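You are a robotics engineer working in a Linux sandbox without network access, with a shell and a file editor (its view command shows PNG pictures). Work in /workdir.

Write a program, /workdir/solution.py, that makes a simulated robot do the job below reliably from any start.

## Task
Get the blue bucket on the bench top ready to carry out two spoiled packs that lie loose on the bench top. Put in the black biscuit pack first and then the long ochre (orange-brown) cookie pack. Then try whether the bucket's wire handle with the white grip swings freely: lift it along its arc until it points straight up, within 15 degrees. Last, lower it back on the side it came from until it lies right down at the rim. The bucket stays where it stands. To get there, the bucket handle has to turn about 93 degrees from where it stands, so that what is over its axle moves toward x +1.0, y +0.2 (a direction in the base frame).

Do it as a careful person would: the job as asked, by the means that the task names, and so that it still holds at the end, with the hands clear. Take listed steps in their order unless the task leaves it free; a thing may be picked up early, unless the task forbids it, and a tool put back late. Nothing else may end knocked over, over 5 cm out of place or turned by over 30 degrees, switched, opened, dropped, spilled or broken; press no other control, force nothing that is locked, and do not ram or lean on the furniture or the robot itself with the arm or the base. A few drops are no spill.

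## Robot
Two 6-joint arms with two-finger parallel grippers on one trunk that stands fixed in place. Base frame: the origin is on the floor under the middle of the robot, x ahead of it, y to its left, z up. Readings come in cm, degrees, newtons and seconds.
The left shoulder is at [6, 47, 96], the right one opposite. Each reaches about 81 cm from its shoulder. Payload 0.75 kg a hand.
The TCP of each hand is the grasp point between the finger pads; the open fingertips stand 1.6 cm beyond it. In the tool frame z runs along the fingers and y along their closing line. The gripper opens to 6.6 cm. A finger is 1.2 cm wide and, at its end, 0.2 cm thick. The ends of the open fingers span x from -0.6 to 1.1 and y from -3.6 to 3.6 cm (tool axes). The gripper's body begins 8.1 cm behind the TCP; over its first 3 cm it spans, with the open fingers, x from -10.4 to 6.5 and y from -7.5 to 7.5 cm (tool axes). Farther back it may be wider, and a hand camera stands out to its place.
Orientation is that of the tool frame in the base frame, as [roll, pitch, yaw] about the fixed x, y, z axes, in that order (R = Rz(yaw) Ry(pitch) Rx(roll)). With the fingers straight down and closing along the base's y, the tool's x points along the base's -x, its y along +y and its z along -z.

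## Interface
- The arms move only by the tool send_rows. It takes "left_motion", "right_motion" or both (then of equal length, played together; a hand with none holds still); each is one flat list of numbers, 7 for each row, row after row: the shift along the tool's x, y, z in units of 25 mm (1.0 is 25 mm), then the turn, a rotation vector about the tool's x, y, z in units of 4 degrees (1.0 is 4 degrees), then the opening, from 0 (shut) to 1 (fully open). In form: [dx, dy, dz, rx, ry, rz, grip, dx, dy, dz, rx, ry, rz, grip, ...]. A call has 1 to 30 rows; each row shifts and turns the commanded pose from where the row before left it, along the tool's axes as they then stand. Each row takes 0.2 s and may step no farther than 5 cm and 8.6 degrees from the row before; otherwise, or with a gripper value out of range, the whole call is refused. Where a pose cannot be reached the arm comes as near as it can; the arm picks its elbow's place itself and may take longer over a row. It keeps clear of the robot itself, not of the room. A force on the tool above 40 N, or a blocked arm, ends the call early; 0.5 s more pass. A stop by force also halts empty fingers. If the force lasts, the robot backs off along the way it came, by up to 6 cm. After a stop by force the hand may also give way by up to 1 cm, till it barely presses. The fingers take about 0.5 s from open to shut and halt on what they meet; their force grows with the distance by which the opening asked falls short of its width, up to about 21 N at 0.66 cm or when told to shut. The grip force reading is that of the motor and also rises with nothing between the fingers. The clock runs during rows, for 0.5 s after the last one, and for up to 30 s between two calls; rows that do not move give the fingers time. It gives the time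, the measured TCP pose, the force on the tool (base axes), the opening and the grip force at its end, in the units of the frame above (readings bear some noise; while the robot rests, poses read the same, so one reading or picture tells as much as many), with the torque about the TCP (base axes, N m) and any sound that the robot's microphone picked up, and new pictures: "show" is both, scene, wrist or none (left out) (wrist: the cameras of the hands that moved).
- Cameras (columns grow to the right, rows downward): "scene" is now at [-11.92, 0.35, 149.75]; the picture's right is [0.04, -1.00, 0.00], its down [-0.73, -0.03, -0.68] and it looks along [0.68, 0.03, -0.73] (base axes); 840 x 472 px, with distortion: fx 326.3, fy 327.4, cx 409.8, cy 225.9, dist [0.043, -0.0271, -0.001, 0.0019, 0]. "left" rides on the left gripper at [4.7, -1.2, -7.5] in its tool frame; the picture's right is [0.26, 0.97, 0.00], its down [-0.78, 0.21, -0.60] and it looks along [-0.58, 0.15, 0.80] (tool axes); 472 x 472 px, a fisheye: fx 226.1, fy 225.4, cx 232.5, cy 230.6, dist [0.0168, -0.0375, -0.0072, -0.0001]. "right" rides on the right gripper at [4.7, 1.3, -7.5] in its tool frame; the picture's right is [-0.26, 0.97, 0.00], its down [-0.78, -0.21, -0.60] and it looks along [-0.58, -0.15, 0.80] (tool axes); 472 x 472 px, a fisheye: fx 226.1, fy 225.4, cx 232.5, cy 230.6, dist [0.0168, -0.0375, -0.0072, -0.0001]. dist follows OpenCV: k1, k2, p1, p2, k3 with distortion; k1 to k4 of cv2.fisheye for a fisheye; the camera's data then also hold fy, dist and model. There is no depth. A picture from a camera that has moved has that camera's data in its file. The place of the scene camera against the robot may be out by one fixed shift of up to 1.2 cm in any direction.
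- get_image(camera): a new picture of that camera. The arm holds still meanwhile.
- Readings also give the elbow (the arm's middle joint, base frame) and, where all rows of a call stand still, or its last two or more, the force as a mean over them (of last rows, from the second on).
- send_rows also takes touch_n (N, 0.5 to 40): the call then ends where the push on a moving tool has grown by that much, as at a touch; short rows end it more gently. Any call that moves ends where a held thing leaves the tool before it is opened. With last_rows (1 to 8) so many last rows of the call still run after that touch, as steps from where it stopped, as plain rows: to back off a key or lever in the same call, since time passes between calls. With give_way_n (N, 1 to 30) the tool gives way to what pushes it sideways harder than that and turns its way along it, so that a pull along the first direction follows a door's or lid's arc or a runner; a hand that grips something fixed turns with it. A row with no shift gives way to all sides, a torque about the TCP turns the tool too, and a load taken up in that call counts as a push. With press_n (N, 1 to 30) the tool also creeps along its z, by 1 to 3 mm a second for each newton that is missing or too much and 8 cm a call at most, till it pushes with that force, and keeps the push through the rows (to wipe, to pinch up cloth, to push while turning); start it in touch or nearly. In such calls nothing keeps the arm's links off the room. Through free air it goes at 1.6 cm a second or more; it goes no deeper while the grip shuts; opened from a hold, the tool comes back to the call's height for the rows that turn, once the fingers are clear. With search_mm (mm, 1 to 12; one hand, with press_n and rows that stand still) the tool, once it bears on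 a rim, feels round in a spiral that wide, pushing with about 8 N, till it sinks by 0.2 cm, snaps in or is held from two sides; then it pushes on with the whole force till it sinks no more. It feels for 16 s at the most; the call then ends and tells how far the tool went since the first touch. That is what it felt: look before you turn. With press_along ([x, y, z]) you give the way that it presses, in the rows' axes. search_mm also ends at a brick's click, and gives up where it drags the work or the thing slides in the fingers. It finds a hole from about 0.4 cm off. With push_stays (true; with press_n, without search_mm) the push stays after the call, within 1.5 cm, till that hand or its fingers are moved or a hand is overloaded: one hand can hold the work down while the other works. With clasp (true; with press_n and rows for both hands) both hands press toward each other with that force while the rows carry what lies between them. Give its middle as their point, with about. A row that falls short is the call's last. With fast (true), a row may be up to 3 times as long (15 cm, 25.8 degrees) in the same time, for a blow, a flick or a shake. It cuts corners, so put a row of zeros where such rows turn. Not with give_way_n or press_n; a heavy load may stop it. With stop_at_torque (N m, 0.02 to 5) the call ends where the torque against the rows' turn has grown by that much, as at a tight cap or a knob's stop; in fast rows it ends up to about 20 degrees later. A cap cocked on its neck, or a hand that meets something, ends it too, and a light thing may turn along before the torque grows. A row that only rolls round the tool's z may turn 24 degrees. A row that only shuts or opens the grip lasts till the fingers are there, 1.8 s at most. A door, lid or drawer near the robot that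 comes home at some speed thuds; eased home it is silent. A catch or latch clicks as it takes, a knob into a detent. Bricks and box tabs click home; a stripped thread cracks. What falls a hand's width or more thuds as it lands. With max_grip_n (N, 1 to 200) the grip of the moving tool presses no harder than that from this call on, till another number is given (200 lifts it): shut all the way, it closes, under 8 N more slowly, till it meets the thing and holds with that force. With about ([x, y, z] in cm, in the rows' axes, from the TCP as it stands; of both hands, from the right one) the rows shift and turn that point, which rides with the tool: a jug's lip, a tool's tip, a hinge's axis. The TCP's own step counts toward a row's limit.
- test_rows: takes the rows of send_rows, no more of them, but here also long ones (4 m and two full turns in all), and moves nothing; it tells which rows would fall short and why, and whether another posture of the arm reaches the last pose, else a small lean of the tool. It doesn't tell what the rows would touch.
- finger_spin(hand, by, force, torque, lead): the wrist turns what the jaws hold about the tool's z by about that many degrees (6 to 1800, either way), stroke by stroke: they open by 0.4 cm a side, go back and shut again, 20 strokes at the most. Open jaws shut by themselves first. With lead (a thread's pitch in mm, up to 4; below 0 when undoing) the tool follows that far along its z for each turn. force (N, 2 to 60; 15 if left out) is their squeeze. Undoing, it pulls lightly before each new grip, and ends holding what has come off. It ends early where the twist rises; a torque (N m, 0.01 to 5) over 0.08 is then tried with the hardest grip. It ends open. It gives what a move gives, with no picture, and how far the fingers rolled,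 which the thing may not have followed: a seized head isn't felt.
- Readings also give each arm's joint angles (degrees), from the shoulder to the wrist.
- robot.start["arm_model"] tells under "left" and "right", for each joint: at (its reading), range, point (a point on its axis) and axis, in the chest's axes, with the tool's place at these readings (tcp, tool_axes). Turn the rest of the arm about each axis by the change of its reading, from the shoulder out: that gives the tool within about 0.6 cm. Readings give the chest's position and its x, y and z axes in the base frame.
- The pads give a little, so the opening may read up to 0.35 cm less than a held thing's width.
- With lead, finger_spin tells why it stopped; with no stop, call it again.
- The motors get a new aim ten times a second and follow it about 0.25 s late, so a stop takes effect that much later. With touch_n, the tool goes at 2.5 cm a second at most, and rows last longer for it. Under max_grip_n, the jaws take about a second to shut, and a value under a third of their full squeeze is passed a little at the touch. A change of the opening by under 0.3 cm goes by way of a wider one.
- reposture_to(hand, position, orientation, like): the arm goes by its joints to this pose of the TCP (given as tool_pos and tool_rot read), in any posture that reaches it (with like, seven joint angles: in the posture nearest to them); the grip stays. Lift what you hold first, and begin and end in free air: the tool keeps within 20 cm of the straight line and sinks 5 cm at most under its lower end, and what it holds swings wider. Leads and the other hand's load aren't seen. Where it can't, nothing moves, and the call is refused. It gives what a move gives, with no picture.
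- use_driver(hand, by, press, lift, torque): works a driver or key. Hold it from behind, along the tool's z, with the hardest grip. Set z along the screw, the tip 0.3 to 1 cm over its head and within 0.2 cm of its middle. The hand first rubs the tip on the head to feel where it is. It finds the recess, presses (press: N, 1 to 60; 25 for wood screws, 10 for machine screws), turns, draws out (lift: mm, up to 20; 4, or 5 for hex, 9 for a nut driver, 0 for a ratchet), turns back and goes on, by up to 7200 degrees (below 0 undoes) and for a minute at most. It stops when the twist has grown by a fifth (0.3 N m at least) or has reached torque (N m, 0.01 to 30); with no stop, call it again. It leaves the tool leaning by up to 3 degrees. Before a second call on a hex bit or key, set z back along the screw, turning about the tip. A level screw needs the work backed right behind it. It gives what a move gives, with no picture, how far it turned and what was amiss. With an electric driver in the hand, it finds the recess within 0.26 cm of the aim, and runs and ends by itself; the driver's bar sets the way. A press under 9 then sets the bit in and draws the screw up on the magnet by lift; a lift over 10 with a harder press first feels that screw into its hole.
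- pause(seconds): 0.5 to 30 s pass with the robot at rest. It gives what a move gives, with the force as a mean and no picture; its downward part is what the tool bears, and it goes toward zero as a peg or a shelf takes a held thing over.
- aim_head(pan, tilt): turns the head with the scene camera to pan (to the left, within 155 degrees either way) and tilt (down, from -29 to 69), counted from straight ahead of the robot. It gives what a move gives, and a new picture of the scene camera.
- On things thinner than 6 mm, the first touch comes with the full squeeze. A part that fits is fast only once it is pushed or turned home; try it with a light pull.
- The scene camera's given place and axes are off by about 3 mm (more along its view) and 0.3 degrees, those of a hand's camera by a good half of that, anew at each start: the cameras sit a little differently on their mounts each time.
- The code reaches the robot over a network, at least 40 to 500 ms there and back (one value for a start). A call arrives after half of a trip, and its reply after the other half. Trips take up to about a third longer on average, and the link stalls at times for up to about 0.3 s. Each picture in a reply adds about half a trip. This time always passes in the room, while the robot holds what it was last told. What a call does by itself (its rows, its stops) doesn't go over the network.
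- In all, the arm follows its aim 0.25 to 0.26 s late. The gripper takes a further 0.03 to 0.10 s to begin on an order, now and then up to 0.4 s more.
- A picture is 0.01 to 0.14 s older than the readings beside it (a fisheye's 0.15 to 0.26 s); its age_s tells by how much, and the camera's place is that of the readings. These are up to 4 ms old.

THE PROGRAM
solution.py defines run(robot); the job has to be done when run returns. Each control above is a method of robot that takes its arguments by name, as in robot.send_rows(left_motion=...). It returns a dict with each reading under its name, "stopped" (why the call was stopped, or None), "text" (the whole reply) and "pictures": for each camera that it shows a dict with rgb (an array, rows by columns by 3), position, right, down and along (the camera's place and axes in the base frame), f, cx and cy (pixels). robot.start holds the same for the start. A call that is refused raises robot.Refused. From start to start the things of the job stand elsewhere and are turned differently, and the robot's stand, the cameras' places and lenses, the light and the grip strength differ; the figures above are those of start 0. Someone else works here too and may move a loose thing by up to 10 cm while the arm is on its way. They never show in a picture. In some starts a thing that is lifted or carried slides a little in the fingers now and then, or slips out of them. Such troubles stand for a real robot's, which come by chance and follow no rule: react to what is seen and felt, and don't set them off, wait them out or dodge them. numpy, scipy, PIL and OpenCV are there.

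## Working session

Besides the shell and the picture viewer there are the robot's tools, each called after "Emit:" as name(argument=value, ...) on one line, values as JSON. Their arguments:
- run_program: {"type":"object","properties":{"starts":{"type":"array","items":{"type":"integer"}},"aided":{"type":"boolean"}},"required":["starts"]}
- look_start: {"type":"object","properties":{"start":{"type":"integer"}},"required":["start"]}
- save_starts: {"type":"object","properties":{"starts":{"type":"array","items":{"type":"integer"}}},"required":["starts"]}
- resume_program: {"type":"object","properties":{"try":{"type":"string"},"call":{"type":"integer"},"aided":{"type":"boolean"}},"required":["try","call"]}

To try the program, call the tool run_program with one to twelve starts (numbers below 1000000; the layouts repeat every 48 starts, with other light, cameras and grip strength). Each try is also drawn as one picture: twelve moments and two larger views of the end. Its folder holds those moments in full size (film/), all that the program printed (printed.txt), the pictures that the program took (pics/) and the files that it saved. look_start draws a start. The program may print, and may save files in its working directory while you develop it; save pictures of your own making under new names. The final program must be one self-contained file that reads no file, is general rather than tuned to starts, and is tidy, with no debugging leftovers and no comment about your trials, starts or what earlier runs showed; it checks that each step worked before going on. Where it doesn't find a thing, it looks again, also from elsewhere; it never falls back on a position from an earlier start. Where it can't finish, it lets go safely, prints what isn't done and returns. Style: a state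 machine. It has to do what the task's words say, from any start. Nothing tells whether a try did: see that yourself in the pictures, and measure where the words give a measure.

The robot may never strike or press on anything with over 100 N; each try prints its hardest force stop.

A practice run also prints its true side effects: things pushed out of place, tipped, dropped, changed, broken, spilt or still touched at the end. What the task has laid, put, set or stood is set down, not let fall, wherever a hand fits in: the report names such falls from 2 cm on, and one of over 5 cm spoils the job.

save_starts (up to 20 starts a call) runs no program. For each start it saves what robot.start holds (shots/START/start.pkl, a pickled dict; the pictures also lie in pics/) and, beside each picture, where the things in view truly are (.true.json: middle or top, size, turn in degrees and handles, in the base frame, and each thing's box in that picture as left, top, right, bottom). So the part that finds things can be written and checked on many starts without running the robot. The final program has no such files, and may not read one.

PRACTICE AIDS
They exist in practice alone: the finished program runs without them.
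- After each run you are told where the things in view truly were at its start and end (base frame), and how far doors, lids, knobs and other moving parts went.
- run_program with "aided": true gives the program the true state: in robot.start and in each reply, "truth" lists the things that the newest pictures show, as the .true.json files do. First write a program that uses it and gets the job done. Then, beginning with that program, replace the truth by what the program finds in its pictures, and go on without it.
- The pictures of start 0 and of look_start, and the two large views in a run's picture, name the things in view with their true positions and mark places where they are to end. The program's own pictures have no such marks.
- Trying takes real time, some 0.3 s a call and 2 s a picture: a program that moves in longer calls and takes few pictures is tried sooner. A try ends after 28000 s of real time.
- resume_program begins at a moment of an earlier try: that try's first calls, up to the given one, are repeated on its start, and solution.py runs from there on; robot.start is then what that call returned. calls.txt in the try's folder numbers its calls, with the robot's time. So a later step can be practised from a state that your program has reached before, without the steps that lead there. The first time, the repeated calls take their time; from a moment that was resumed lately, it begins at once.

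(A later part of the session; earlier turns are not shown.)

```bash
cd /workdir; cat dev/src/30_see.py dev/src/35_survey.py dev/src/37_find.py
```

```text
# ---------------------------------------------------------------- pictures

def disc(radius):
    return cv2.getStructuringElement(cv2.MORPH_ELLIPSE, (2 * radius + 1, 2 * radius + 1))


def sample(image, pixels):
    coordinates = [pixels[..., 1], pixels[..., 0]]
    if image.ndim == 2:
        return map_coordinates(image, coordinates, order=1, mode="nearest")
    return np.stack([map_coordinates(image[..., k], coordinates, order=1, mode="nearest") for k in range(3)], -1)


def fingers_in_picture(cam, opening):
    """The pixels of a hand's camera, given in the tool frame, that show the gripper or lie outside the lens."""
    rows, columns = np.indices(cam["rgb"].shape[:2])
    hidden = (np.hypot(rows - cam["cy"], columns - cam["cx"]) > 0.98 * cam["f"]).astype(np.uint8)
    finger = finger_points(opening)[:len(FINGER_SHAPE)]
    edges = between(finger[:, None], finger[None], 7).reshape(-1, 3)
    for part in (edges, edges * [1, -1, 1]):
        for depth in np.arange(-6.0, 1.0):
            piece = part[(part[:, 2] >= depth - 0.1) & (part[:, 2] <= depth + 1.7)]
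            cv2.fillConvexPoly(hidden, cv2.convexHull(project(cam, piece).astype(np.int32)), 1)
    hidden[sight_lines(cam, np.dstack([columns, rows]))[..., 2] < 0.08] = 1
    return cv2.dilate(hidden, disc(5)) > 0


@dataclass(frozen=True, eq=False)
class View:
    """A picture with its colours scaled so that the bench is white (1), and the pixels that show no scene.

    A hand's view also has the arm's posture as it was read, and its camera is given in the tool frame.
    """
    name: str
    cam: dict
    colour: np.ndarray
    hidden: np.ndarray
    posture: np.ndarray = None

    @classmethod
    def of(cls, name, cam, hidden, posture=None):
        rgb = cv2.GaussianBlur(cam["rgb"].astype(np.float32), (0, 0), 0.8)
        level = rgb.mean(-1)
        pale = (np.ptp(rgb, axis=-1) < 0.3 * level) & (level > 70) & (rgb.max(-1) < 245) & ~hidden
        white = 170.0
        if pale.sum() > 3000:
            white = np.median(rgb[pale] / level[pale][:, None], 0) * np.percentile(level[pale], 70)
        return cls(name, cam, rgb / np.float32(white), hidden, posture)

    @classmethod
    def of_scene(cls, cam):
        hidden = np.ones(cam["rgb"].shape[:2], bool)
        hidden[2:-2, 2:-2] = False
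        return cls.of("scene", cam, hidden)

    @classmethod
    def of_hand(cls, side, cam, posture, opening):
        pos, axes = tool_pose(side, posture)
        cam = placed(cam, (cam["position"] - pos) @ axes, axes.T)
        return cls.of(side, cam, fingers_in_picture(cam, opening), posture)

    def shows(self, pixels):
        return sample(self.hidden.astype(np.float32), pixels) == 0


def silhouette(cam, points):
    """The pixels whose sight lines meet the convex hull of the points, about."""
    local = (points - cam["position"]) @ camera_axes(cam).T
    depth = np.maximum(local[:, 2:], 0.2 * np.linalg.norm(local, axis=1, keepdims=True))
    hull = cv2.convexHull((local[:, :2] / depth).astype(np.float32))[:, 0]
    corners = unit(np.column_stack([hull, np.ones(len(hull))]))
    rays = between(corners, np.roll(corners, -1, 0), 12).reshape(-1, 3) @ camera_axes(cam)
    mask = np.zeros(cam["rgb"].shape[:2], np.uint8)
    return cv2.fillPoly(mask, [np.round(project(cam, cam["position"] + 50 * rays)).astype(np.int32)], 1)


def blobs_within(mask, region, least=25):
    """The blobs of a mask that lie mostly in a region."""
    count, labels = cv2.connectedComponents(mask.astype(np.uint8))
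    size, within = (np.bincount(labels.ravel(), w, count) for w in (None, (region > 0).ravel()))
    return (mask > 0) & ((size >= least) & (within > 0.6 * size))[labels]


def blue_mask(view):
    red, green, blue = np.moveaxis(view.colour, -1, 0)
    mask = (blue - red > 0.11 * (blue + red + 0.15)) & (blue > 1.1 * green) & ~view.hidden
    return cv2.morphologyEx(mask.astype(np.uint8), cv2.MORPH_OPEN, disc(1))


def tones(view):
    """For each pixel its lightness, how warm its colour is, and how far that lies from red towards yellow."""
    red, green, blue = np.moveaxis(view.colour, -1, 0)
    return view.colour.mean(-1), (red - blue) / (red + blue + 0.1), (green - blue) / (np.abs(red - blue) + 0.02)


def edge_rays(view, mask):
    """Sight lines along the outer edge of the blobs of a mask, where nothing hides that edge."""
    if mask.sum() < 500:
        return np.zeros((0, 3))
    mask = cv2.morphologyEx(mask.astype(np.uint8), cv2.MORPH_CLOSE, disc(4))
    contours = [c[:, 0] for c in cv2.findContours(mask, cv2.RETR_EXTERNAL, cv2.CHAIN_APPROX_NONE)[0]]
    pixels = np.vstack(contours)[::3].astype(float)
    outward = np.vstack([np.roll(c, -3, 0) - np.roll(c, 3, 0) for c in contours])[::3, ::-1] * [-1, 1]
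    outward = outward / (np.linalg.norm(outward, axis=1, keepdims=True) + 1e-9)
    across = sample(view.colour, pixels[:, None] + outward[:, None] * np.arange(-3, 3.1, 0.5)[:, None])
    inner, outer = across[:, :1], across[:, -1:]
    share = ((across - outer) * (inner - outer)).sum(-1) / (((inner - outer) ** 2).sum(-1) + 1e-6)
    edge = pixels + outward * np.clip(0.5 * np.clip(share, 0, 1).sum(1) - 3.1, -2, 2)[:, None]
    return sight_lines(view.cam, edge[view.shows(pixels + 3 * outward)])


def beyond(rays, points):
    """By what angle (radians) sight lines pass outside the convex hull of points, all seen from the origin."""
    middle = unit(points.mean(0))
    first = unit(np.cross(middle, np.eye(3)[np.abs(middle).argmin()]))
    flat = points @ np.array([first, np.cross(middle, first)]).T / np.maximum(points @ middle, 0.5)[:, None]
    corners = points[cv2.convexHull(flat.astype(np.float32), returnPoints=False)[:, 0]]
    return (rays @ unit(np.cross(np.roll(corners, -1, 0), corners)).T).max(1)


def bucket_parts(yaw):
    """Points on the bucket's tapered body, and on its rim with the spout, from the middle of its foot."""
    around = np.arange(0, 360, 4.0)
    out = heading(yaw + around)
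    rim = (13.29 + np.exp(-((around - 180) / 15.3) ** 2))[:, None] * out + 25.9 * UP
    bead = 0.66 * heading(np.array([-90, -45, 0, 30, 60, 90, 120]))
    return np.vstack([10.19 * out, 13.28 * out + 25.5 * UP]), np.vstack([rim + r * out + z * UP for r, z, _ in bead])


def in_sight(view, cam, bucket, points):
    """Whether points outside the bucket are in the picture and not behind the bucket."""
    back = unit(cam["position"] - points)[..., None, :] * np.arange(1.5, 32, 1.5)[:, None]
    return (bucket.outside(points[..., None, :] + back).min(-1) > 0.15) & view.shows(project(cam, points))


def handle_contrast(view, cam, bucket, lift):
    """How clearly (0 to 1) points along the handle stand out from both its sides, and which of them are in sight.

    The bucket's yaw or the lift may be an array of guesses.
    """
    along = np.arange(-88, 89, 4.0)
    on_grip = np.abs(along) < GRIP_SPAN
    shape = WIRE_RADIUS * heading(along)
    shape[on_grip, 0] = WIRE_RADIUS
    axes = bucket.handle_axes(lift)
    points = carried(shape, bucket.axle, axes)
    tangents = heading(90 + along * ~on_grip) @ inverse(axes)
    middle = project(cam, points)
    across = project(cam, points + 0.2 * unit(np.cross(tangents, points - cam["position"]))) / 0.2 - middle / 0.2
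    reach = np.where(on_grip, 1.2, 0.3)[:, None] + 1.5 / np.linalg.norm(across, axis=-1, keepdims=True)
    best = 0.0
    for shift in (-0.17, 0.0, 0.17):
        left, centre, right = (sample(view.colour, middle + across * (shift + k * reach)) for k in (-1, 0, 1))
        ridge = np.maximum(centre - np.maximum(left, right), np.minimum(left, right) - centre)
        best = np.maximum(best, ridge.max(-1))
    return np.clip(best / 0.2, 0, 1), in_sight(view, cam, bucket, points)


# ---------------------------------------------------------------- the bucket as the yardstick

class Survey:
    """A Kalman filter over the bucket's place and the errors of the cameras and joints.

    Each picture of the bucket's outline tells where its camera truly is. The bucket's turn is voted on apart.
    """
    FOOT, SCENE = slice(0, 2), slice(2, 8)
    JOINTS = {"left": slice(8, 16), "right": slice(22, 30)}
    MOUNT = {"left": slice(16, 22), "right": slice(30, 36)}
    ARM_SPREAD = [1.6, 1.4, 1.6, 4.0, 2.0, 2.5, 0.5, 0.6] + [0.15, 0.15, 0.2, 0.12, 0.12, 0.12]
    VIEW_SPREAD = np.repeat([0.07, 0.15], 3)
    YAWS = np.arange(0.0, 360.0)

    def __init__(self):
        self.state = np.zeros(36)
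        self.cov = np.diag(np.array([1, 1] + [0.7] * 3 + [0.25] * 3 + 2 * self.ARM_SPREAD) ** 2)
        self.votes = np.zeros(360)

    @property
    def bucket(self):
        return Bucket(np.append(self.state[self.FOOT], BENCH_Z), self.YAWS[self.votes.argmax()])

    def pose(self, view, state):
        """Where a view's camera truly is, and the rotation that takes its given axes into the base frame."""
        if view.name == "scene":
            error = state[self.SCENE]
            return view.cam["position"] + error[:3], from_rotvec(error[3:])
        error, q = state[self.MOUNT[view.name]], view.posture
        pos, axes = tool_pose(view.name, q + joint_errors(view.name, q, state[self.JOINTS[view.name]]))
        return pos + axes @ (view.cam["position"] + error[:3]), axes @ from_rotvec(error[3:])

    def camera(self, view):
        return placed(view.cam, *self.pose(view, self.state))

    def mount(self, side, shift):
        """Take the shift of a hand's camera as known, before any of its pictures."""
        index = np.arange(36)[self.MOUNT[side]][:3]
        self.state[index] = shift
        self.cov[index, index] = 0.07 ** 2

    def restart(self, view):
        """Forget the bucket's place, and start from the largest blue blob over the bench in a scene view."""
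        _, _, stats, middles = cv2.connectedComponentsWithStats(cv2.morphologyEx(blue_mask(view), cv2.MORPH_CLOSE, disc(2)))
        places = on_level(self.camera(view), middles[1:], BENCH_Z + 16)
        areas = stats[1:, cv2.CC_STAT_AREA] * (np.abs(places[:, 1]) < 50)
        if areas.max(initial=0) < 2000:
            return False
        self.state[self.FOOT] = places[areas.argmax(), :2]
        self.cov[self.FOOT, :] = self.cov[:, self.FOOT] = 0
        self.cov[self.FOOT, self.FOOT] = 16 * np.eye(2)
        self.votes[:] = 0
        return self.add(view)

    def loosen(self, by):
        """Allow for the bucket having been nudged."""
        self.cov[self.FOOT, self.FOOT] += by ** 2 * np.eye(2)

    def handle_lift(self, view):
        """How far the handle is lifted in a picture, or None. The bucket may have turned a little with it."""
        bucket, cam, lifts = self.bucket, self.camera(view), np.arange(REST_LIFT, 125.0)
        yaws = bucket.yaw + np.arange(-12, 12.1, 1.5)
        found = [handle_contrast(view, cam, replace(bucket, yaw=yaw), lifts) for yaw in yaws]
        votes = np.array([((contrast - 0.35) * shown).sum(-1) for contrast, shown in found])
        votes -= 0.1 * np.abs(yaws - bucket.yaw)[:, None]
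        row, column = np.unravel_index(votes.argmax(), votes.shape)
        self.log = yaws[row], votes.max(), votes[:, np.abs(lifts - lifts[column]) > 12].max()
        return lifts[column] if votes.max() > 5 else None

    def add(self, view, resting=True):
        """Take in a picture of the bucket; false if it doesn't show the bucket where that is thought to be."""
        rotation = self.pose(view, self.state)[1]

        def seen_from(state):
            p, r = self.pose(view, state)
            return np.concatenate([p - np.append(state[self.FOOT], BENCH_Z), to_rotvec(r @ rotation.T)])

        def camera(z):
            return placed(view.cam, bucket.foot + z[:3], from_rotvec(z[3:]) @ rotation)

        def misses(z, parts):
            turned = rays @ (from_rotvec(z[3:]) @ rotation).T
            return np.minimum(*(beyond(turned, part - z[:3]) for part in parts)) * sharpness

        def residuals(w, parts, scale):
            r = misses(expected + root @ w, parts) / scale
            return np.concatenate([0.35 * np.sign(r) * np.sqrt(np.log1p(r * r)), w])

        z = expected = seen_from(self.state)
        slope = np.array([seen_from(self.state + 0.01 * step) - expected for step in np.eye(36)]).T / 0.01
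        spread = slope @ self.cov @ slope.T + np.diag(self.VIEW_SPREAD ** 2)
        root, w, blue, bucket = np.linalg.cholesky(spread), np.zeros(6), blue_mask(view), self.bucket
        parts, votes = bucket_parts(bucket.yaw), 0.0
        sharpness = min(view.cam["f"], 10 * bucket.outside(bucket.foot + expected[:3]))
        for scale, margin in ((10.0, 25), (3.0, 8), (1.2, 6), (0.7, 6)):
            region = cv2.dilate(silhouette(camera(z), bucket.foot + np.vstack(parts)), disc(margin))
            rays = edge_rays(view, blobs_within(blue, region))
            if len(rays) < 70:
                return False
            fit = least_squares(residuals, w, args=(parts, scale), max_nfev=20)
            w, z = fit.x, expected + root @ fit.x
            if scale == 1.2 and resting:
                spout = [np.log1p(misses(z, bucket_parts(yaw)) ** 2).sum() for yaw in self.YAWS[::4]]
                contrast, shown = handle_contrast(view, camera(z), replace(bucket, yaw=self.YAWS), REST_LIFT)
                votes = ((contrast - 0.35) * shown).sum(-1) - 0.2 * np.interp(self.YAWS, self.YAWS[::4], spout, period=360)
                parts = bucket_parts(self.YAWS[(self.votes + votes).argmax()])
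        self.last = np.abs(misses(z, parts)), w
        if (np.abs(misses(z, parts)) < 1.0).mean() < 0.55 or w @ w > 30:
            return False
        gain = self.cov @ slope.T @ np.linalg.inv(spread)
        self.state = self.state + gain @ (z - expected)
        self.cov = self.cov - gain @ (spread - root @ np.linalg.inv(fit.jac.T @ fit.jac) @ root.T) @ gain.T
        self.votes += votes
        return True


# ---------------------------------------------------------------- finding the other things

FINGERTIP_OUTLINE = np.array([(1.54, 4.47, -1.34), (0.85, 3.4, 1.66), (-0.04, 3.3, 1.66), (-0.72, 3.48, -0.34)])


def mount_shift(views):
    """How far a hand's camera sits from its given place, from where the open fingertips show in its pictures."""
    light, cam = np.max([view.colour.mean(-1) for view in views], 0), views[0].cam

    def cost(shifts):
        total = 0.0
        for side in (1, -1):
            corners = FINGERTIP_OUTLINE * [1, side, 1]
            points = between(corners[:-1], corners[1:], 12)[:, 1:-1].reshape(-1, 3)
            ahead = points + 0.1 * np.repeat(np.diff(corners, axis=0), 10, 0)
            outward = unit(project(cam, ahead) - project(cam, points))[:, ::-1] * [-side, side]
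            outer, inner = (sample(light, project(cam, points - shifts[:, None]) + k * outward) for k in (1.2, -1.2))
            total = total + ((inner - outer) / (inner + outer + 0.1)).mean(-1)
        return total

    return search(cost, np.zeros(3), 0.22, rounds=16, count=150)[0]


def find_carton(view, cam):
    """The middle of the carton's front foot: where there is cardboard above and bench around. Or None."""
    level, warmth, hue = tones(view)
    card = (warmth > 0.13) & (warmth < 0.38) & (hue > 0.33) & (level < 0.75)
    bench = (np.abs(warmth) < 0.09) & (level > 0.45)
    signs = (card.astype(np.float32) - bench) * ~view.hidden
    inner = np.vstack([box_edges((0, -11.5, 0.7), (0, 11.5, 10), 1.0), box_edges((1, 12.2, 1), (12, 12.2, 8), 1.5)])
    outer = np.vstack([box_edges((-2.5, -13, 0), (-1, 13, 0), 1.0), box_edges((0, -13.6, 0), (0, -13, 5), 0.7),
                       box_edges((0, 13.3, 0), (12, 14.5, 0), 1.5)])
    feet = np.stack(np.meshgrid(np.arange(45, 85, 0.8), np.arange(-70, -15, 0.8), [BENCH_Z]), -1).reshape(-1, 1, 3)
    fit = sample(signs, project(cam, feet + inner)).mean(-1) - sample(signs, project(cam, feet + outer)).mean(-1)
    return feet[fit.argmax(), 0] if fit.max() > 0.8 else None


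def pack_masks(view, kind):
    """The pixels that show the pack's colour, and those that may show its sheen or its shadow."""
    level, warmth, hue = tones(view)
    if kind is BLACK:
        grey = (warmth > -0.08) & (warmth < 0.18)
        core, likely, doubtful = grey & (level < 0.29) & (warmth < 0.14), grey & (level < 0.37), grey & (level < 0.47)
    else:
        orange = (hue > 0.33) & (hue < 0.8)
        core, likely, doubtful = (orange & (warmth > least) for least in (0.4, 0.22, 0.12))
    near = (cv2.dilate(core.astype(np.uint8), disc(6 if view.name == "scene" else 14)) > 0) & ~view.hidden
    mask = cv2.morphologyEx((likely & near).astype(np.uint8), cv2.MORPH_CLOSE, disc(3))
    return binary_fill_holes(cv2.morphologyEx(mask, cv2.MORPH_OPEN, disc(1))), doubtful & near


def covered(weights, cam, points):
    """The sum of the weights within the outline of the points, and the number of pixels there."""
    corners = cv2.convexHull(project(cam, points).astype(np.float32))[:, 0]
    low = np.clip(np.floor(corners.min(0)).astype(int), 0, np.array(weights.shape[::-1]) - 1)
    patch = weights[low[1]:max(int(corners[:, 1].max()), low[1]) + 2, low[0]:max(int(corners[:, 0].max()), low[0]) + 2]
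    inside = cv2.fillConvexPoly(np.zeros(patch.shape, np.uint8), np.round(16 * (corners - low)).astype(np.int32), 1, shift=4)
    return patch[inside > 0].sum(), cv2.contourArea(corners) + 1


def find_pack(kind, view, cam, world, flat=False):
    """The pack as it rests on the open bench, or None. It is taken to lie as it did unless the picture is clear."""
    mask, doubtful = pack_masks(view, kind)
    _, labels, stats, middles = cv2.connectedComponentsWithStats(mask.astype(np.uint8))
    places = on_level(cam, middles, BENCH_Z + 3.5)
    ranges = np.linalg.norm(places - cam["position"], axis=1)
    areas = stats[:, cv2.CC_STAT_AREA] * (ranges / cam["f"]) ** 2
    free = (world.on_bench(places) > -2) & (replace(world, packs=()).clearance(places + 2.5 * UP) > -1)
    plausible = free & (areas > 25) & (areas < 500) & (places[:, 0] < world.carton[0] + 20) & (places[:, 1] < 68)
    bucket = silhouette(cam, world.bucket.foot + np.vstack(bucket_parts(0.0))) > 0
    best, best_fit = None, 0.3
    for blob in np.flatnonzero(plausible[1:]) + 1:
        behind = np.linalg.norm((places[blob] - cam["position"])[:2]) > np.linalg.norm((world.bucket.foot - cam["position"])[:2])
        weights = np.where(mask, 1.0, (doubtful | view.hidden | bucket & behind) - 1.0)
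        scale = (ranges[blob] / cam["f"]) ** 2 / (kind.length * kind.width)
        for lie in (flat, not flat):
            def cost(trials):
                return [-scale * covered(weights, cam, Pack.resting(kind, *t, lie).outline())[0] for t in trials]

            starts = [(*places[blob, :2], yaw) for yaw in range(0, 180, 15)]
            found, _ = search(cost, starts[np.argmin(cost(starts))], (1.2, 1.2, 10), rounds=12, count=48)
            pack = Pack.resting(kind, *found, lie)
            total, area = covered(weights, cam, pack.outline())
            spilt = (labels == blob).sum() - covered(labels == blob, cam, pack.outline())[0]
            fit = (total - 0.5 * min(spilt, area)) / area - 0.1 * (lie != flat)
            if fit > best_fit:
                best, best_fit = pack, fit
            find_pack.log.append(round(fit, 2))
    return best


find_pack.log = []
```

```bash
cd /workdir; cat dev/src/40_plan.py dev/src/45_handle.py dev/src/50_arm.py
```

```text
# ---------------------------------------------------------------- planning

APPROACH = 9.0


def search(cost, guess, spread, rounds=20, count=96):
    """The cheapest vector that a cloud of trials finds as it drifts and shrinks, and its cost."""
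    rng = np.random.default_rng(0)
    best = mean = np.asarray(guess, float)
    cov = np.diag(np.broadcast_to(spread, mean.shape) ** 2.0)
    for _ in range(rounds):
        trials = rng.multivariate_normal(mean, cov, count, method="eigh")
        trials[0] = best
        costs = np.nan_to_num(cost(trials), nan=1e6)
        elite = trials[np.argsort(costs)[:count // 6]]
        cov = 0.4 * cov + 0.6 * (elite - mean).T @ (elite - mean) / len(elite)
        best, mean = elite[0], elite.mean(0)
    return best, costs.min()


def short_of(value, wanted):
    return np.maximum(wanted - value, 0)


def tightness(gap):
    """A cost that sets in gently at a gap of 2.5 cm and steeply at 1 cm."""
    return 0.6 * short_of(gap, 2.5) + 5 * short_of(gap, 1.0)


def hand_points(side, q, opening, held=None):
    """Points on the fingers and on what they hold."""
    shape = finger_points(opening)
    return carried(shape if held is None else np.vstack([shape, held.outline()]), *tool_pose(side, q))


def self_gap(side, q):
    """How far the palm keeps from the arm's own forearm and shoulder."""
    forearm, _, _, tool = link_poses(side, q)
    palm = carried(PALM_SHAPE, *tool)
    along_arm = (palm - forearm[0][..., None, :]) @ forearm[1]
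    to_forearm = np.hypot(np.hypot(along_arm[..., 0], along_arm[..., 1]), short_of(FOREARM, along_arm[..., 2])) - 4.0
    to_shoulder = np.linalg.norm((palm - SHOULDER[side])[..., :2], axis=-1) - 12.0
    return np.minimum(to_forearm, to_shoulder).min(-1)


def free_gap(world, side, q, opening=FULL_OPENING, held=None):
    """The least gap round the arm in the open. Only the fingers and their load may come down to the bench."""
    arm, hand = arm_points(side, q), hand_points(side, q, opening, held)
    gaps = (world.clearance(np.concatenate([arm, hand], -2)).min(-1), self_gap(side, q) + 2.0,
            arm[..., 2].min(-1) - BENCH_Z, joint_slack(q) * 5 + 4.0)
    return np.min(gaps, 0)


def bucket_gap(world, side, q, held=None):
    """The least gap round the arm as it reaches into the bucket. What it holds may brush the wall."""
    arm, bucket = arm_points(side, q), world.bucket
    links, palm = arm[..., :-len(PALM_SHAPE), :], arm[..., -len(PALM_SHAPE):, :]
    fingers = hand_points(side, q, FULL_OPENING)
    over_rim = bucket.inside(links) + 3 * short_of(RIM_RADIUS + 1.5, bucket.polar(links)[0])
    gaps = [over_rim.min(-1), bucket.inside(palm).min(-1),
            bucket.inside(fingers).min(-1), fingers[..., 2].min(-1) - FLOOR_Z + 1.5,
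            world.around(arm[..., ::3, :]).min(-1), self_gap(side, q) + 2.0, joint_slack(q) * 5 + 4.0]
    if held is not None:
        load = carried(held.outline(), *tool_pose(side, q))
        gaps.append((bucket.inside(load) + np.interp(load[..., 2], (FLOOR_Z + 8, RIM_Z - 4), (1.5, -0.8))).min(-1))
    return np.min(gaps, 0)


def straight(side, q, shift, count=6):
    """Postures that shift the tool along a straight line."""
    pos, axes = tool_pose(side, q)
    return joints_for(side, between(pos, pos + shift, count), axes[..., None, :, :])


def plan_transit(world, side, start, goal, opening=FULL_OPENING, held=None):
    """Postures that lead through the open from one posture to another, or None."""
    def gaps(path):
        low = hand_points(side, path, opening, held)[..., 2].min(-1) - BENCH_Z
        return np.minimum(free_gap(world, side, path, opening, held), low)

    def through(via, count):
        first, second = between(start + 0 * via, via, count), between(via, goal + 0 * via, count)
        return np.concatenate([first, second[..., 1:, :]], -2)

    def cost(via):
        length = np.linalg.norm(via - start, axis=-1) + np.linalg.norm(via - goal, axis=-1)
        path = through(via, 9)
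        lack = short_of(gaps(path), 4.0)
        return 3 * lack.max(-1) + lack.mean(-1) + overstrain(side, path) + 0.01 * length

    needed = min(gaps(np.array([start, goal])).min() - 0.4, 3.0)
    direct = between(start, goal, 40)
    if gaps(direct).min() >= needed and overstrain(side, direct) == 0:
        return np.array([start, goal])
    middle = (start + goal) / 2
    best = None
    for shoulder, elbow in (middle[1:3], (0.0, min(start[2], goal[2])), (-25.0, 75.0)):
        guess = np.concatenate([middle[:1], [shoulder, elbow], middle[3:]])
        via, _ = search(cost, guess, (15, 15, 15, 25, 20, 25), rounds=7, count=42)
        path = through(via, 30)
        merit = min(gaps(path).min(), needed) - 0.2 * overstrain(side, path)
        if best is None or merit > best[0]:
            best = merit, path
        if merit >= needed - 0.1:
            break
    return best[1][::29] if gaps(best[1]).min() >= min(needed, 1.5) else None


@dataclass(frozen=True)
class Hold:
    """A way to take a pack across its thickness, over its middle: how steeply the hand comes along its length."""
    slope: float
    camera_down: bool = True
    depth: float = 2.2

    def tool_pose(self, pack, end, lean=0.0):
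        outward = end * pack.axes[:, 0]
        up = from_rotvec(lean * outward) @ pack.axes[:, 2]
        s, c = np.sin(np.radians(self.slope)), np.cos(np.radians(self.slope))
        z, x = -c * outward - s * up, (s * outward - c * up) * (1 if self.camera_down else -1)
        pos = pack.centre + c * outward + (pack.kind.width / 2 - self.depth) * pack.axes[:, 2]
        return pos, np.column_stack([x, np.cross(z, x), z])

    def held(self, kind):
        pack = Pack.resting(kind, 0, 0, 0)
        return pack.seen_from(*self.tool_pose(pack, 1))


def deepest_posture(world, side, held, under=None):
    """The posture in which to let a pack slide off the fingers in the bucket, across a pack that lies there.

    Its cost is the height of the lower fingertip over the floor, and more where the arm has little room.
    """
    tips = np.array([(0.25, k * held.kind.thickness / 2, 1.6) for k in (1, -1)])

    def cost(q):
        pos, axes = tool_pose(side, q)
        load = carried(held.outline(), pos, axes)
        price = (carried(tips, pos, axes)[..., 2].min(-1) - FLOOR_Z + 5 * short_of(load[..., 2].min(-1), FLOOR_Z - 0.3)
                 + tightness(bucket_gap(world, side, q, held)) + 0.3 * short_of(q[..., 2], JOINT_LOW[2] + 4))
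        if under is not None:
            parallel = np.abs(np.cos(np.radians(bearing(axes @ held.axes[:, 0]) - under.yaw)))
            price += 5 * short_of(under.box.distance(load).min(-1), -0.6) + 15 * short_of(0.55, parallel)
        return price

    toward = unit((world.bucket.foot - SHOULDER[side]) * [1, 1, 0])
    reach = min(np.linalg.norm((world.bucket.foot - SHOULDER[side])[:2]) - 6, 54)
    axes = turn(2, bearing(toward)) @ turn(1, 160.0)
    guess = joints_for(side, SHOULDER[side] + reach * toward + 24 * UP + HAND_LENGTH * axes[:, 2], axes)
    found = [search(cost, np.append(guess[:5], twist), (2, 4, 6, 8, 8, 25), rounds=30) for twist in (0, -110, 110)]
    return min(found, key=lambda f: f[1])


def way_out(world, side, q, held):
    """Postures that draw the hand and its load out of the bucket. A stretched arm keeps straightening as it rises."""
    def lowest(p):
        return hand_points(side, p, FULL_OPENING, held)[..., 2].min(-1)

    def cost(p):
        last = path[-1]
        bending = short_of(last[2] - 0.3, p[..., 2]) * (friction_force(side, last) > 32)
        return (3 * short_of(lowest(p), lowest(last) + 2.0) + tightness(bucket_gap(world, side, p, held)) + bending
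                + 0.01 * (((p - last) * (2, 1, 1, 1, 1, 0.6)) ** 2).sum(-1))

    path = [q]
    while lowest(path[-1]) < RIM_Z + 4:
        if len(path) > 30:
            return None
        path.append(search(cost, path[-1], (1, 3, 4, 3, 4, 4), rounds=10, count=60)[0])


def grasp_paths(world, side, pos, axes):
    """Postures that come in to tool poses along the fingers, and that lift from there; and their least gap."""
    axes = axes[..., None, :, :]
    approach = joints_for(side, between(pos - APPROACH * axes[..., 0, :, 2], pos, 5), axes)
    lift = joints_for(side, between(pos, pos + 5 * UP, 3), axes)
    both = np.concatenate([approach, lift], -2)
    good = followable(both)
    gap = np.full(good.shape, -9.0)
    if good.any():
        gap[good] = free_gap(world, side, both[good]).min(-1)
    return approach, lift, gap


def lookouts(world, side, target, count):
    """Postures, each far from the others, in which the hand points at a place from well clear of everything."""
    q = np.random.default_rng(0).uniform([-85, -30, 30, -120, 20, -130], [85, 45, 130, 120, 112, 130], (60000, 6))
    pos, axes = tool_pose(side, q)
    reach = np.linalg.norm(target - pos, axis=1)
    aimed = ((target - pos) * axes[..., 2]).sum(1) > 0.97 * reach
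    q = q[aimed & (reach > 25) & (reach < 40) & (pos[:, 2] > BENCH_Z + 15)]
    points = np.concatenate([arm_points(side, q), hand_points(side, q, FULL_OPENING)], -2)
    q = q[(world.clearance(points).min(-1) > 6) & (free_gap(world, side, q) > 3.5)]
    chosen = [HOME]
    while len(chosen) <= min(count, len(q)):
        apart = np.linalg.norm((q[:, None] - np.array(chosen)) * (3, 2, 2, 1, 1.5, 0.7), axis=-1).min(1)
        chosen.append(q[apart.argmax()])
    return sorted(chosen[1:], key=lambda p: p[5])


# ---------------------------------------------------------------- planning the handle's swing

TOP_LIFT = 84.0
# Heights of the handle over the rim at which the hand stops and corrects itself while it passes there.
RIM_STEPS = np.array([-1.6, -0.8, 0.0, 0.8, 1.6])
# A swing's shape: the place along the wire, the hand's slant to the wire, and its tilt at the rim and at the top.
SHAPE_RANGE = np.array([np.inf, 45.0, 25.0, 45.0])


@dataclass(frozen=True)
class Catch:
    """The handle's radius where it is pinched, and the fingers' opening as they come in."""
    radius: float
    opening: float


AT_GRIP, AT_WIRE = Catch(1.0, 3.4), Catch(0.2, 1.7)


@dataclass(frozen=True, eq=False)
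class Swing:
    """A way to pinch the handle with the very fingertips, which have to pass the rim, and to turn with it."""
    side: str
    catch: Catch
    flip: int
    shape: np.ndarray

    def lifts(self, top=TOP_LIFT):
        """The handle's angles at rest, at the steps past the rim and along its arc."""
        lever = WIRE_RADIUS * np.cos(np.radians(self.shape[..., :1]))
        low = np.degrees(np.arcsin(np.clip((RIM_Z + RIM_STEPS - AXLE_Z) / lever, -0.9, 0.9)))
        return np.concatenate([0 * lever + REST_LIFT, low, between(low[..., -1:], 0 * lever + top, 8)[..., 1:, 0]], -1)

    def poses(self, bucket, bite, top=TOP_LIFT):
        """The tool's poses at these lifts, with a corner of the fingertips this far past the handle's middle."""
        along, slant, first, last = np.moveaxis(self.shape[..., None, :], -1, 0)
        lift = self.lifts(top)
        tilt = first + (last - first) * (lift - REST_LIFT) / (top - REST_LIFT)
        pads = bucket.handle_axes(lift) @ turn(2, along) @ turn(1, tilt)
        axes = pads @ turn(2, slant) @ np.array([[0, 0, -1], [-self.flip, 0, 0], [0, self.flip, 0]])
        tip = bucket.wire(along + 0 * lift, lift) - (bite - 0.85 * np.abs(np.sin(np.radians(slant))))[..., None] * pads[..., 0]
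        return tip - apply(axes, [0.25, 0, 1.6]), axes

    def postures(self, bucket, bite, top=TOP_LIFT):
        """Those that come in round the resting handle, and those that hold it at each of its lifts."""
        pos, axes = self.poses(bucket, bite, top)
        out = heading(bucket.yaw + self.shape[..., 0])
        closing, fingers = axes[..., 0, :, 1], axes[..., 0, :, 2]
        away = unit(out - closing * (out * closing).sum(-1, keepdims=True) - fingers)
        approach = between(pos[..., 0, :] + 6 * away, pos[..., 0, :], 4)
        return joints_for(self.side, approach, axes[..., :1, :, :]), joints_for(self.side, pos, axes)

    def room(self, bucket, bite):
        """How near to the bucket's axis the fingertips pass the rim."""
        pos, axes = self.poses(bucket, bite)
        tips = finger_points(2 * self.catch.radius)
        r, z = bucket.polar(carried(tips[tips[:, 2] > -1], pos[..., :6, :], axes[..., :6, :, :]))
        return (r + short_of(RIM_Z, z) + short_of(z, RIM_Z - 1.5)).min((-1, -2))

    def gap(self, world, path):
        """The least gap round the arm in these postures, but for that between the fingertips and the bucket."""
        points, fingers = arm_points(self.side, path), hand_points(self.side, path, self.catch.opening)
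        roots = fingers[..., finger_points(0)[:, 2] < -1, :]
        gaps = (world.clearance(points).min(-1), world.around(fingers[..., ::2, :]).min(-1),
                world.bucket.outside(roots).min(-1) + 1.5,
                self_gap(self.side, path) + 2.0, points[..., 2].min(-1) - BENCH_Z, joint_slack(path) * 0.5 + 1.5)
        return np.min(gaps, 0).min(-1)


def plan_swings(world):
    """Ways to swing the handle, the best first."""
    def cost(swing):
        approach, lifting = swing.postures(world.bucket, 0.45)
        path = np.concatenate([approach[:, ::3], lifting[:, 5:]], -2)
        steps = np.nan_to_num(np.abs(np.diff(path, axis=-2)), nan=0).max((-1, -2))
        unreached, (along, _, first, last) = np.isnan(path).any(-1).mean(-1), swing.shape.T
        strain = ((swing.shape / SHAPE_RANGE) ** 4).sum(-1) + ((last - first) / 25) ** 2
        place = short_of(abs(along), 27) + short_of(30, abs(along)) ** 2 / 300 + short_of(60, abs(along)) + 1.0
        gap = np.full(len(path), -3.0)
        if not unreached.all():
            gap[unreached == 0] = np.maximum(swing.gap(world, path[unreached == 0][:, [0, 1, 3, 5, 7, 9]]), -3)
        return (strain + place * (swing.catch is AT_WIRE) + 0.05 * short_of(25, steps) + 30 * unreached
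                + 15 * short_of(swing.room(world.bucket, 0.45), 14.1)
                + 0.2 * short_of(joint_slack(path).min(-1), 0) + 2 * tightness(gap - 0.5))

    def refined(swing, spread, rounds):
        free = [swing.catch is AT_WIRE, 1, 1, 1]
        shape, price = search(lambda s: cost(replace(swing, shape=s * free)), swing.shape, spread, rounds, 48)
        return price, replace(swing, shape=shape * free)

    spread = np.array([10, 35, 15, 20])
    rough = [refined(Swing(side, catch, flip, np.array([along, 0, 0, 0])), spread, 6)
             for side in SHOULDER for catch, along in ((AT_GRIP, 0), (AT_WIRE, 45), (AT_WIRE, -45)) for flip in (1, -1)]
    fine = sorted((refined(swing, spread / 3, 10) for _, swing in sorted(rough, key=lambda f: f[0])[:4]), key=lambda f: f[0])
    plan_swings.log = [round(float(f[0]), 1) for f in fine]
    paths = [(swing, np.vstack(swing.postures(world.bucket, 0.45))) for _, swing in fine]
    return [swing for swing, path in paths if followable(path) and swing.gap(world, path) > 0.8]


# ---------------------------------------------------------------- moving the arms

STOP_LOW = np.array([-174.0, -100.0, 22.0, -174.0, 4.0, -174.0])
STOP_HIGH = np.array([174.0, 69.0, 175.0, 174.0, 125.0, 174.0])


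class Trouble(Exception):
    """A step did not work."""


class Arm:
    """Takes an arm through true postures: it allows for the errors that the survey has found, and for friction."""

    def __init__(self, robot, side, survey):
        self.robot, self.side, self.survey = robot, side, survey
        self.read(robot.start)
        pos, angles = (np.round(robot.start[side + key]) for key in ("_tool_pos", "_tool_rot"))
        self.command = joints_for(side, pos, Rotation.from_euler("xyz", angles, degrees=True).as_matrix())
        self.sense, self.trim = np.zeros(6), np.zeros(6)
        self.opening = FULL_OPENING if self.width > FULL_OPENING - 0.3 else self.width

    def read(self, reply):
        pos = np.array(reply[self.side + "_tool_pos"], float)
        axes = Rotation.from_euler("xyz", reply[self.side + "_tool_rot"], degrees=True).as_matrix()
        wrist = pos - HAND_LENGTH * axes[:, 2] - SHOULDER[self.side]
        self.reading = joints_for(self.side, pos - unit(wrist) * short_of(WRIST_REACH, np.linalg.norm(wrist)), axes)
        self.width = reply[self.side + "_grip_width"]
        self.squeeze = reply[self.side + "_finger_force"]
        self.reply = reply

    def errors(self, q):
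        return joint_errors(self.side, q, self.survey.state[Survey.JOINTS[self.side]])

    @property
    def posture(self):
        return self.reading + self.errors(self.reading)

    @property
    def pose(self):
        return tool_pose(self.side, self.posture)

    def send(self, commands, openings, **options):
        """One row for each commanded posture."""
        pos, axes = tool_pose(self.side, np.vstack([self.command, commands]))
        rows = np.column_stack([apply(inverse(axes[:-1]), np.diff(pos, axis=0)) / 2.5,
                                to_rotvec(inverse(axes[:-1]) @ axes[1:]) / 4, openings / FULL_OPENING])
        try:
            reply = self.robot.send_rows(**{self.side + "_motion": rows.ravel().tolist()}, **options)
        except self.robot.Refused as refusal:
            raise Trouble(f"the {self.side} arm's rows were refused: {refusal}") from None
        self.read(reply)
        self.command = self.reading if reply["stopped"] else commands[-1]
        if reply["stopped"]:
            raise Trouble(f"the {self.side} arm was stopped: {reply['stopped']}")

    def follow(self, path, step=3.5, **options):
        """Go through the postures, by at most step cm and twice as many degrees a row."""
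        corners, dense = np.vstack([self.posture, path]), [self.command]
        for a, b in zip(corners, corners[1:]):
            self.sense = np.where(np.abs(b - a) > 0.15, np.sign(b - a), self.sense)
            leg = between(a, b, int(np.abs(b - a).max()) + 2)[1:]
            leg = leg - self.errors(leg) + command_lead(self.side, leg, self.sense) + self.trim
            dense.append(np.clip(leg, STOP_LOW, STOP_HIGH))
        dense = np.vstack(dense)
        pos, axes = tool_pose(self.side, dense)
        effort = np.max([np.linalg.norm(np.diff(pos, axis=0), axis=1), np.abs(np.diff(dense, axis=0)).max(1) / 2.5,
                         np.linalg.norm(to_rotvec(inverse(axes[:-1]) @ axes[1:]), axis=1) / 2], 0)
        way = np.concatenate([[0], np.cumsum(effort + 1e-6)])
        ease = np.ones(int(way[-1] / step) + 2)
        ease[[0, -1]] = 0.5
        marks = np.cumsum(ease) / ease.sum() * way[-1]
        commands = np.column_stack([np.interp(marks, way, joint) for joint in dense.T])
        for batch in np.array_split(commands, (len(commands) + 29) // 30):
            self.send(batch, np.full(len(batch), self.opening), **options)
        if self.off(corners[-1]) > 4.5:
            self.command = self.reading
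            raise Trouble(f"the {self.side} arm did not get where it was sent")

    def off(self, q):
        return np.linalg.norm(tool_pose(self.side, q)[0] - self.pose[0])

    def learn(self, q):
        """Lead the next commands by a share of what the joints have missed this posture by."""
        trim = self.trim + 0.7 * (q - self.posture)
        shift = np.linalg.norm(tool_pose(self.side, q + trim)[0] - tool_pose(self.side, q)[0])
        self.trim = trim / max(1.0, shift / 1.5, np.abs(trim).max() / 5)

    def settle(self, q, within=0.25):
        for _ in range(4):
            if self.off(q) < within:
                break
            self.learn(q)
            self.follow([q])

    def creep(self, path):
        """Go through close postures one by one, and learn from each."""
        for q in path:
            self.follow([q], 1.5)
            self.learn(q)

    def travel(self, world, goal, held=None, step=3.5):
        """Go through the open to a posture."""
        path = plan_transit(world, self.side, self.posture, goal, self.opening, held)
        if path is None:
            raise Trouble(f"there is no free way for the {self.side} arm")
        self.trim = np.zeros(6)
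        self.follow(path[1:], step)

    def set_opening(self, opening, rows=2, **options):
        openings = np.linspace(self.opening, opening, rows + 1)[1:]
        self.opening = opening
        self.send(np.tile(self.command, (rows, 1)), openings, **options)

    def look(self):
        """A view of the hand's camera, once the arm is at rest."""
        self.read(self.robot.pause(seconds=0.5))
        picture = self.robot.get_image(camera=self.side)["pictures"][self.side]
        return View.of_hand(self.side, picture, self.reading, max(self.width, self.opening))
```

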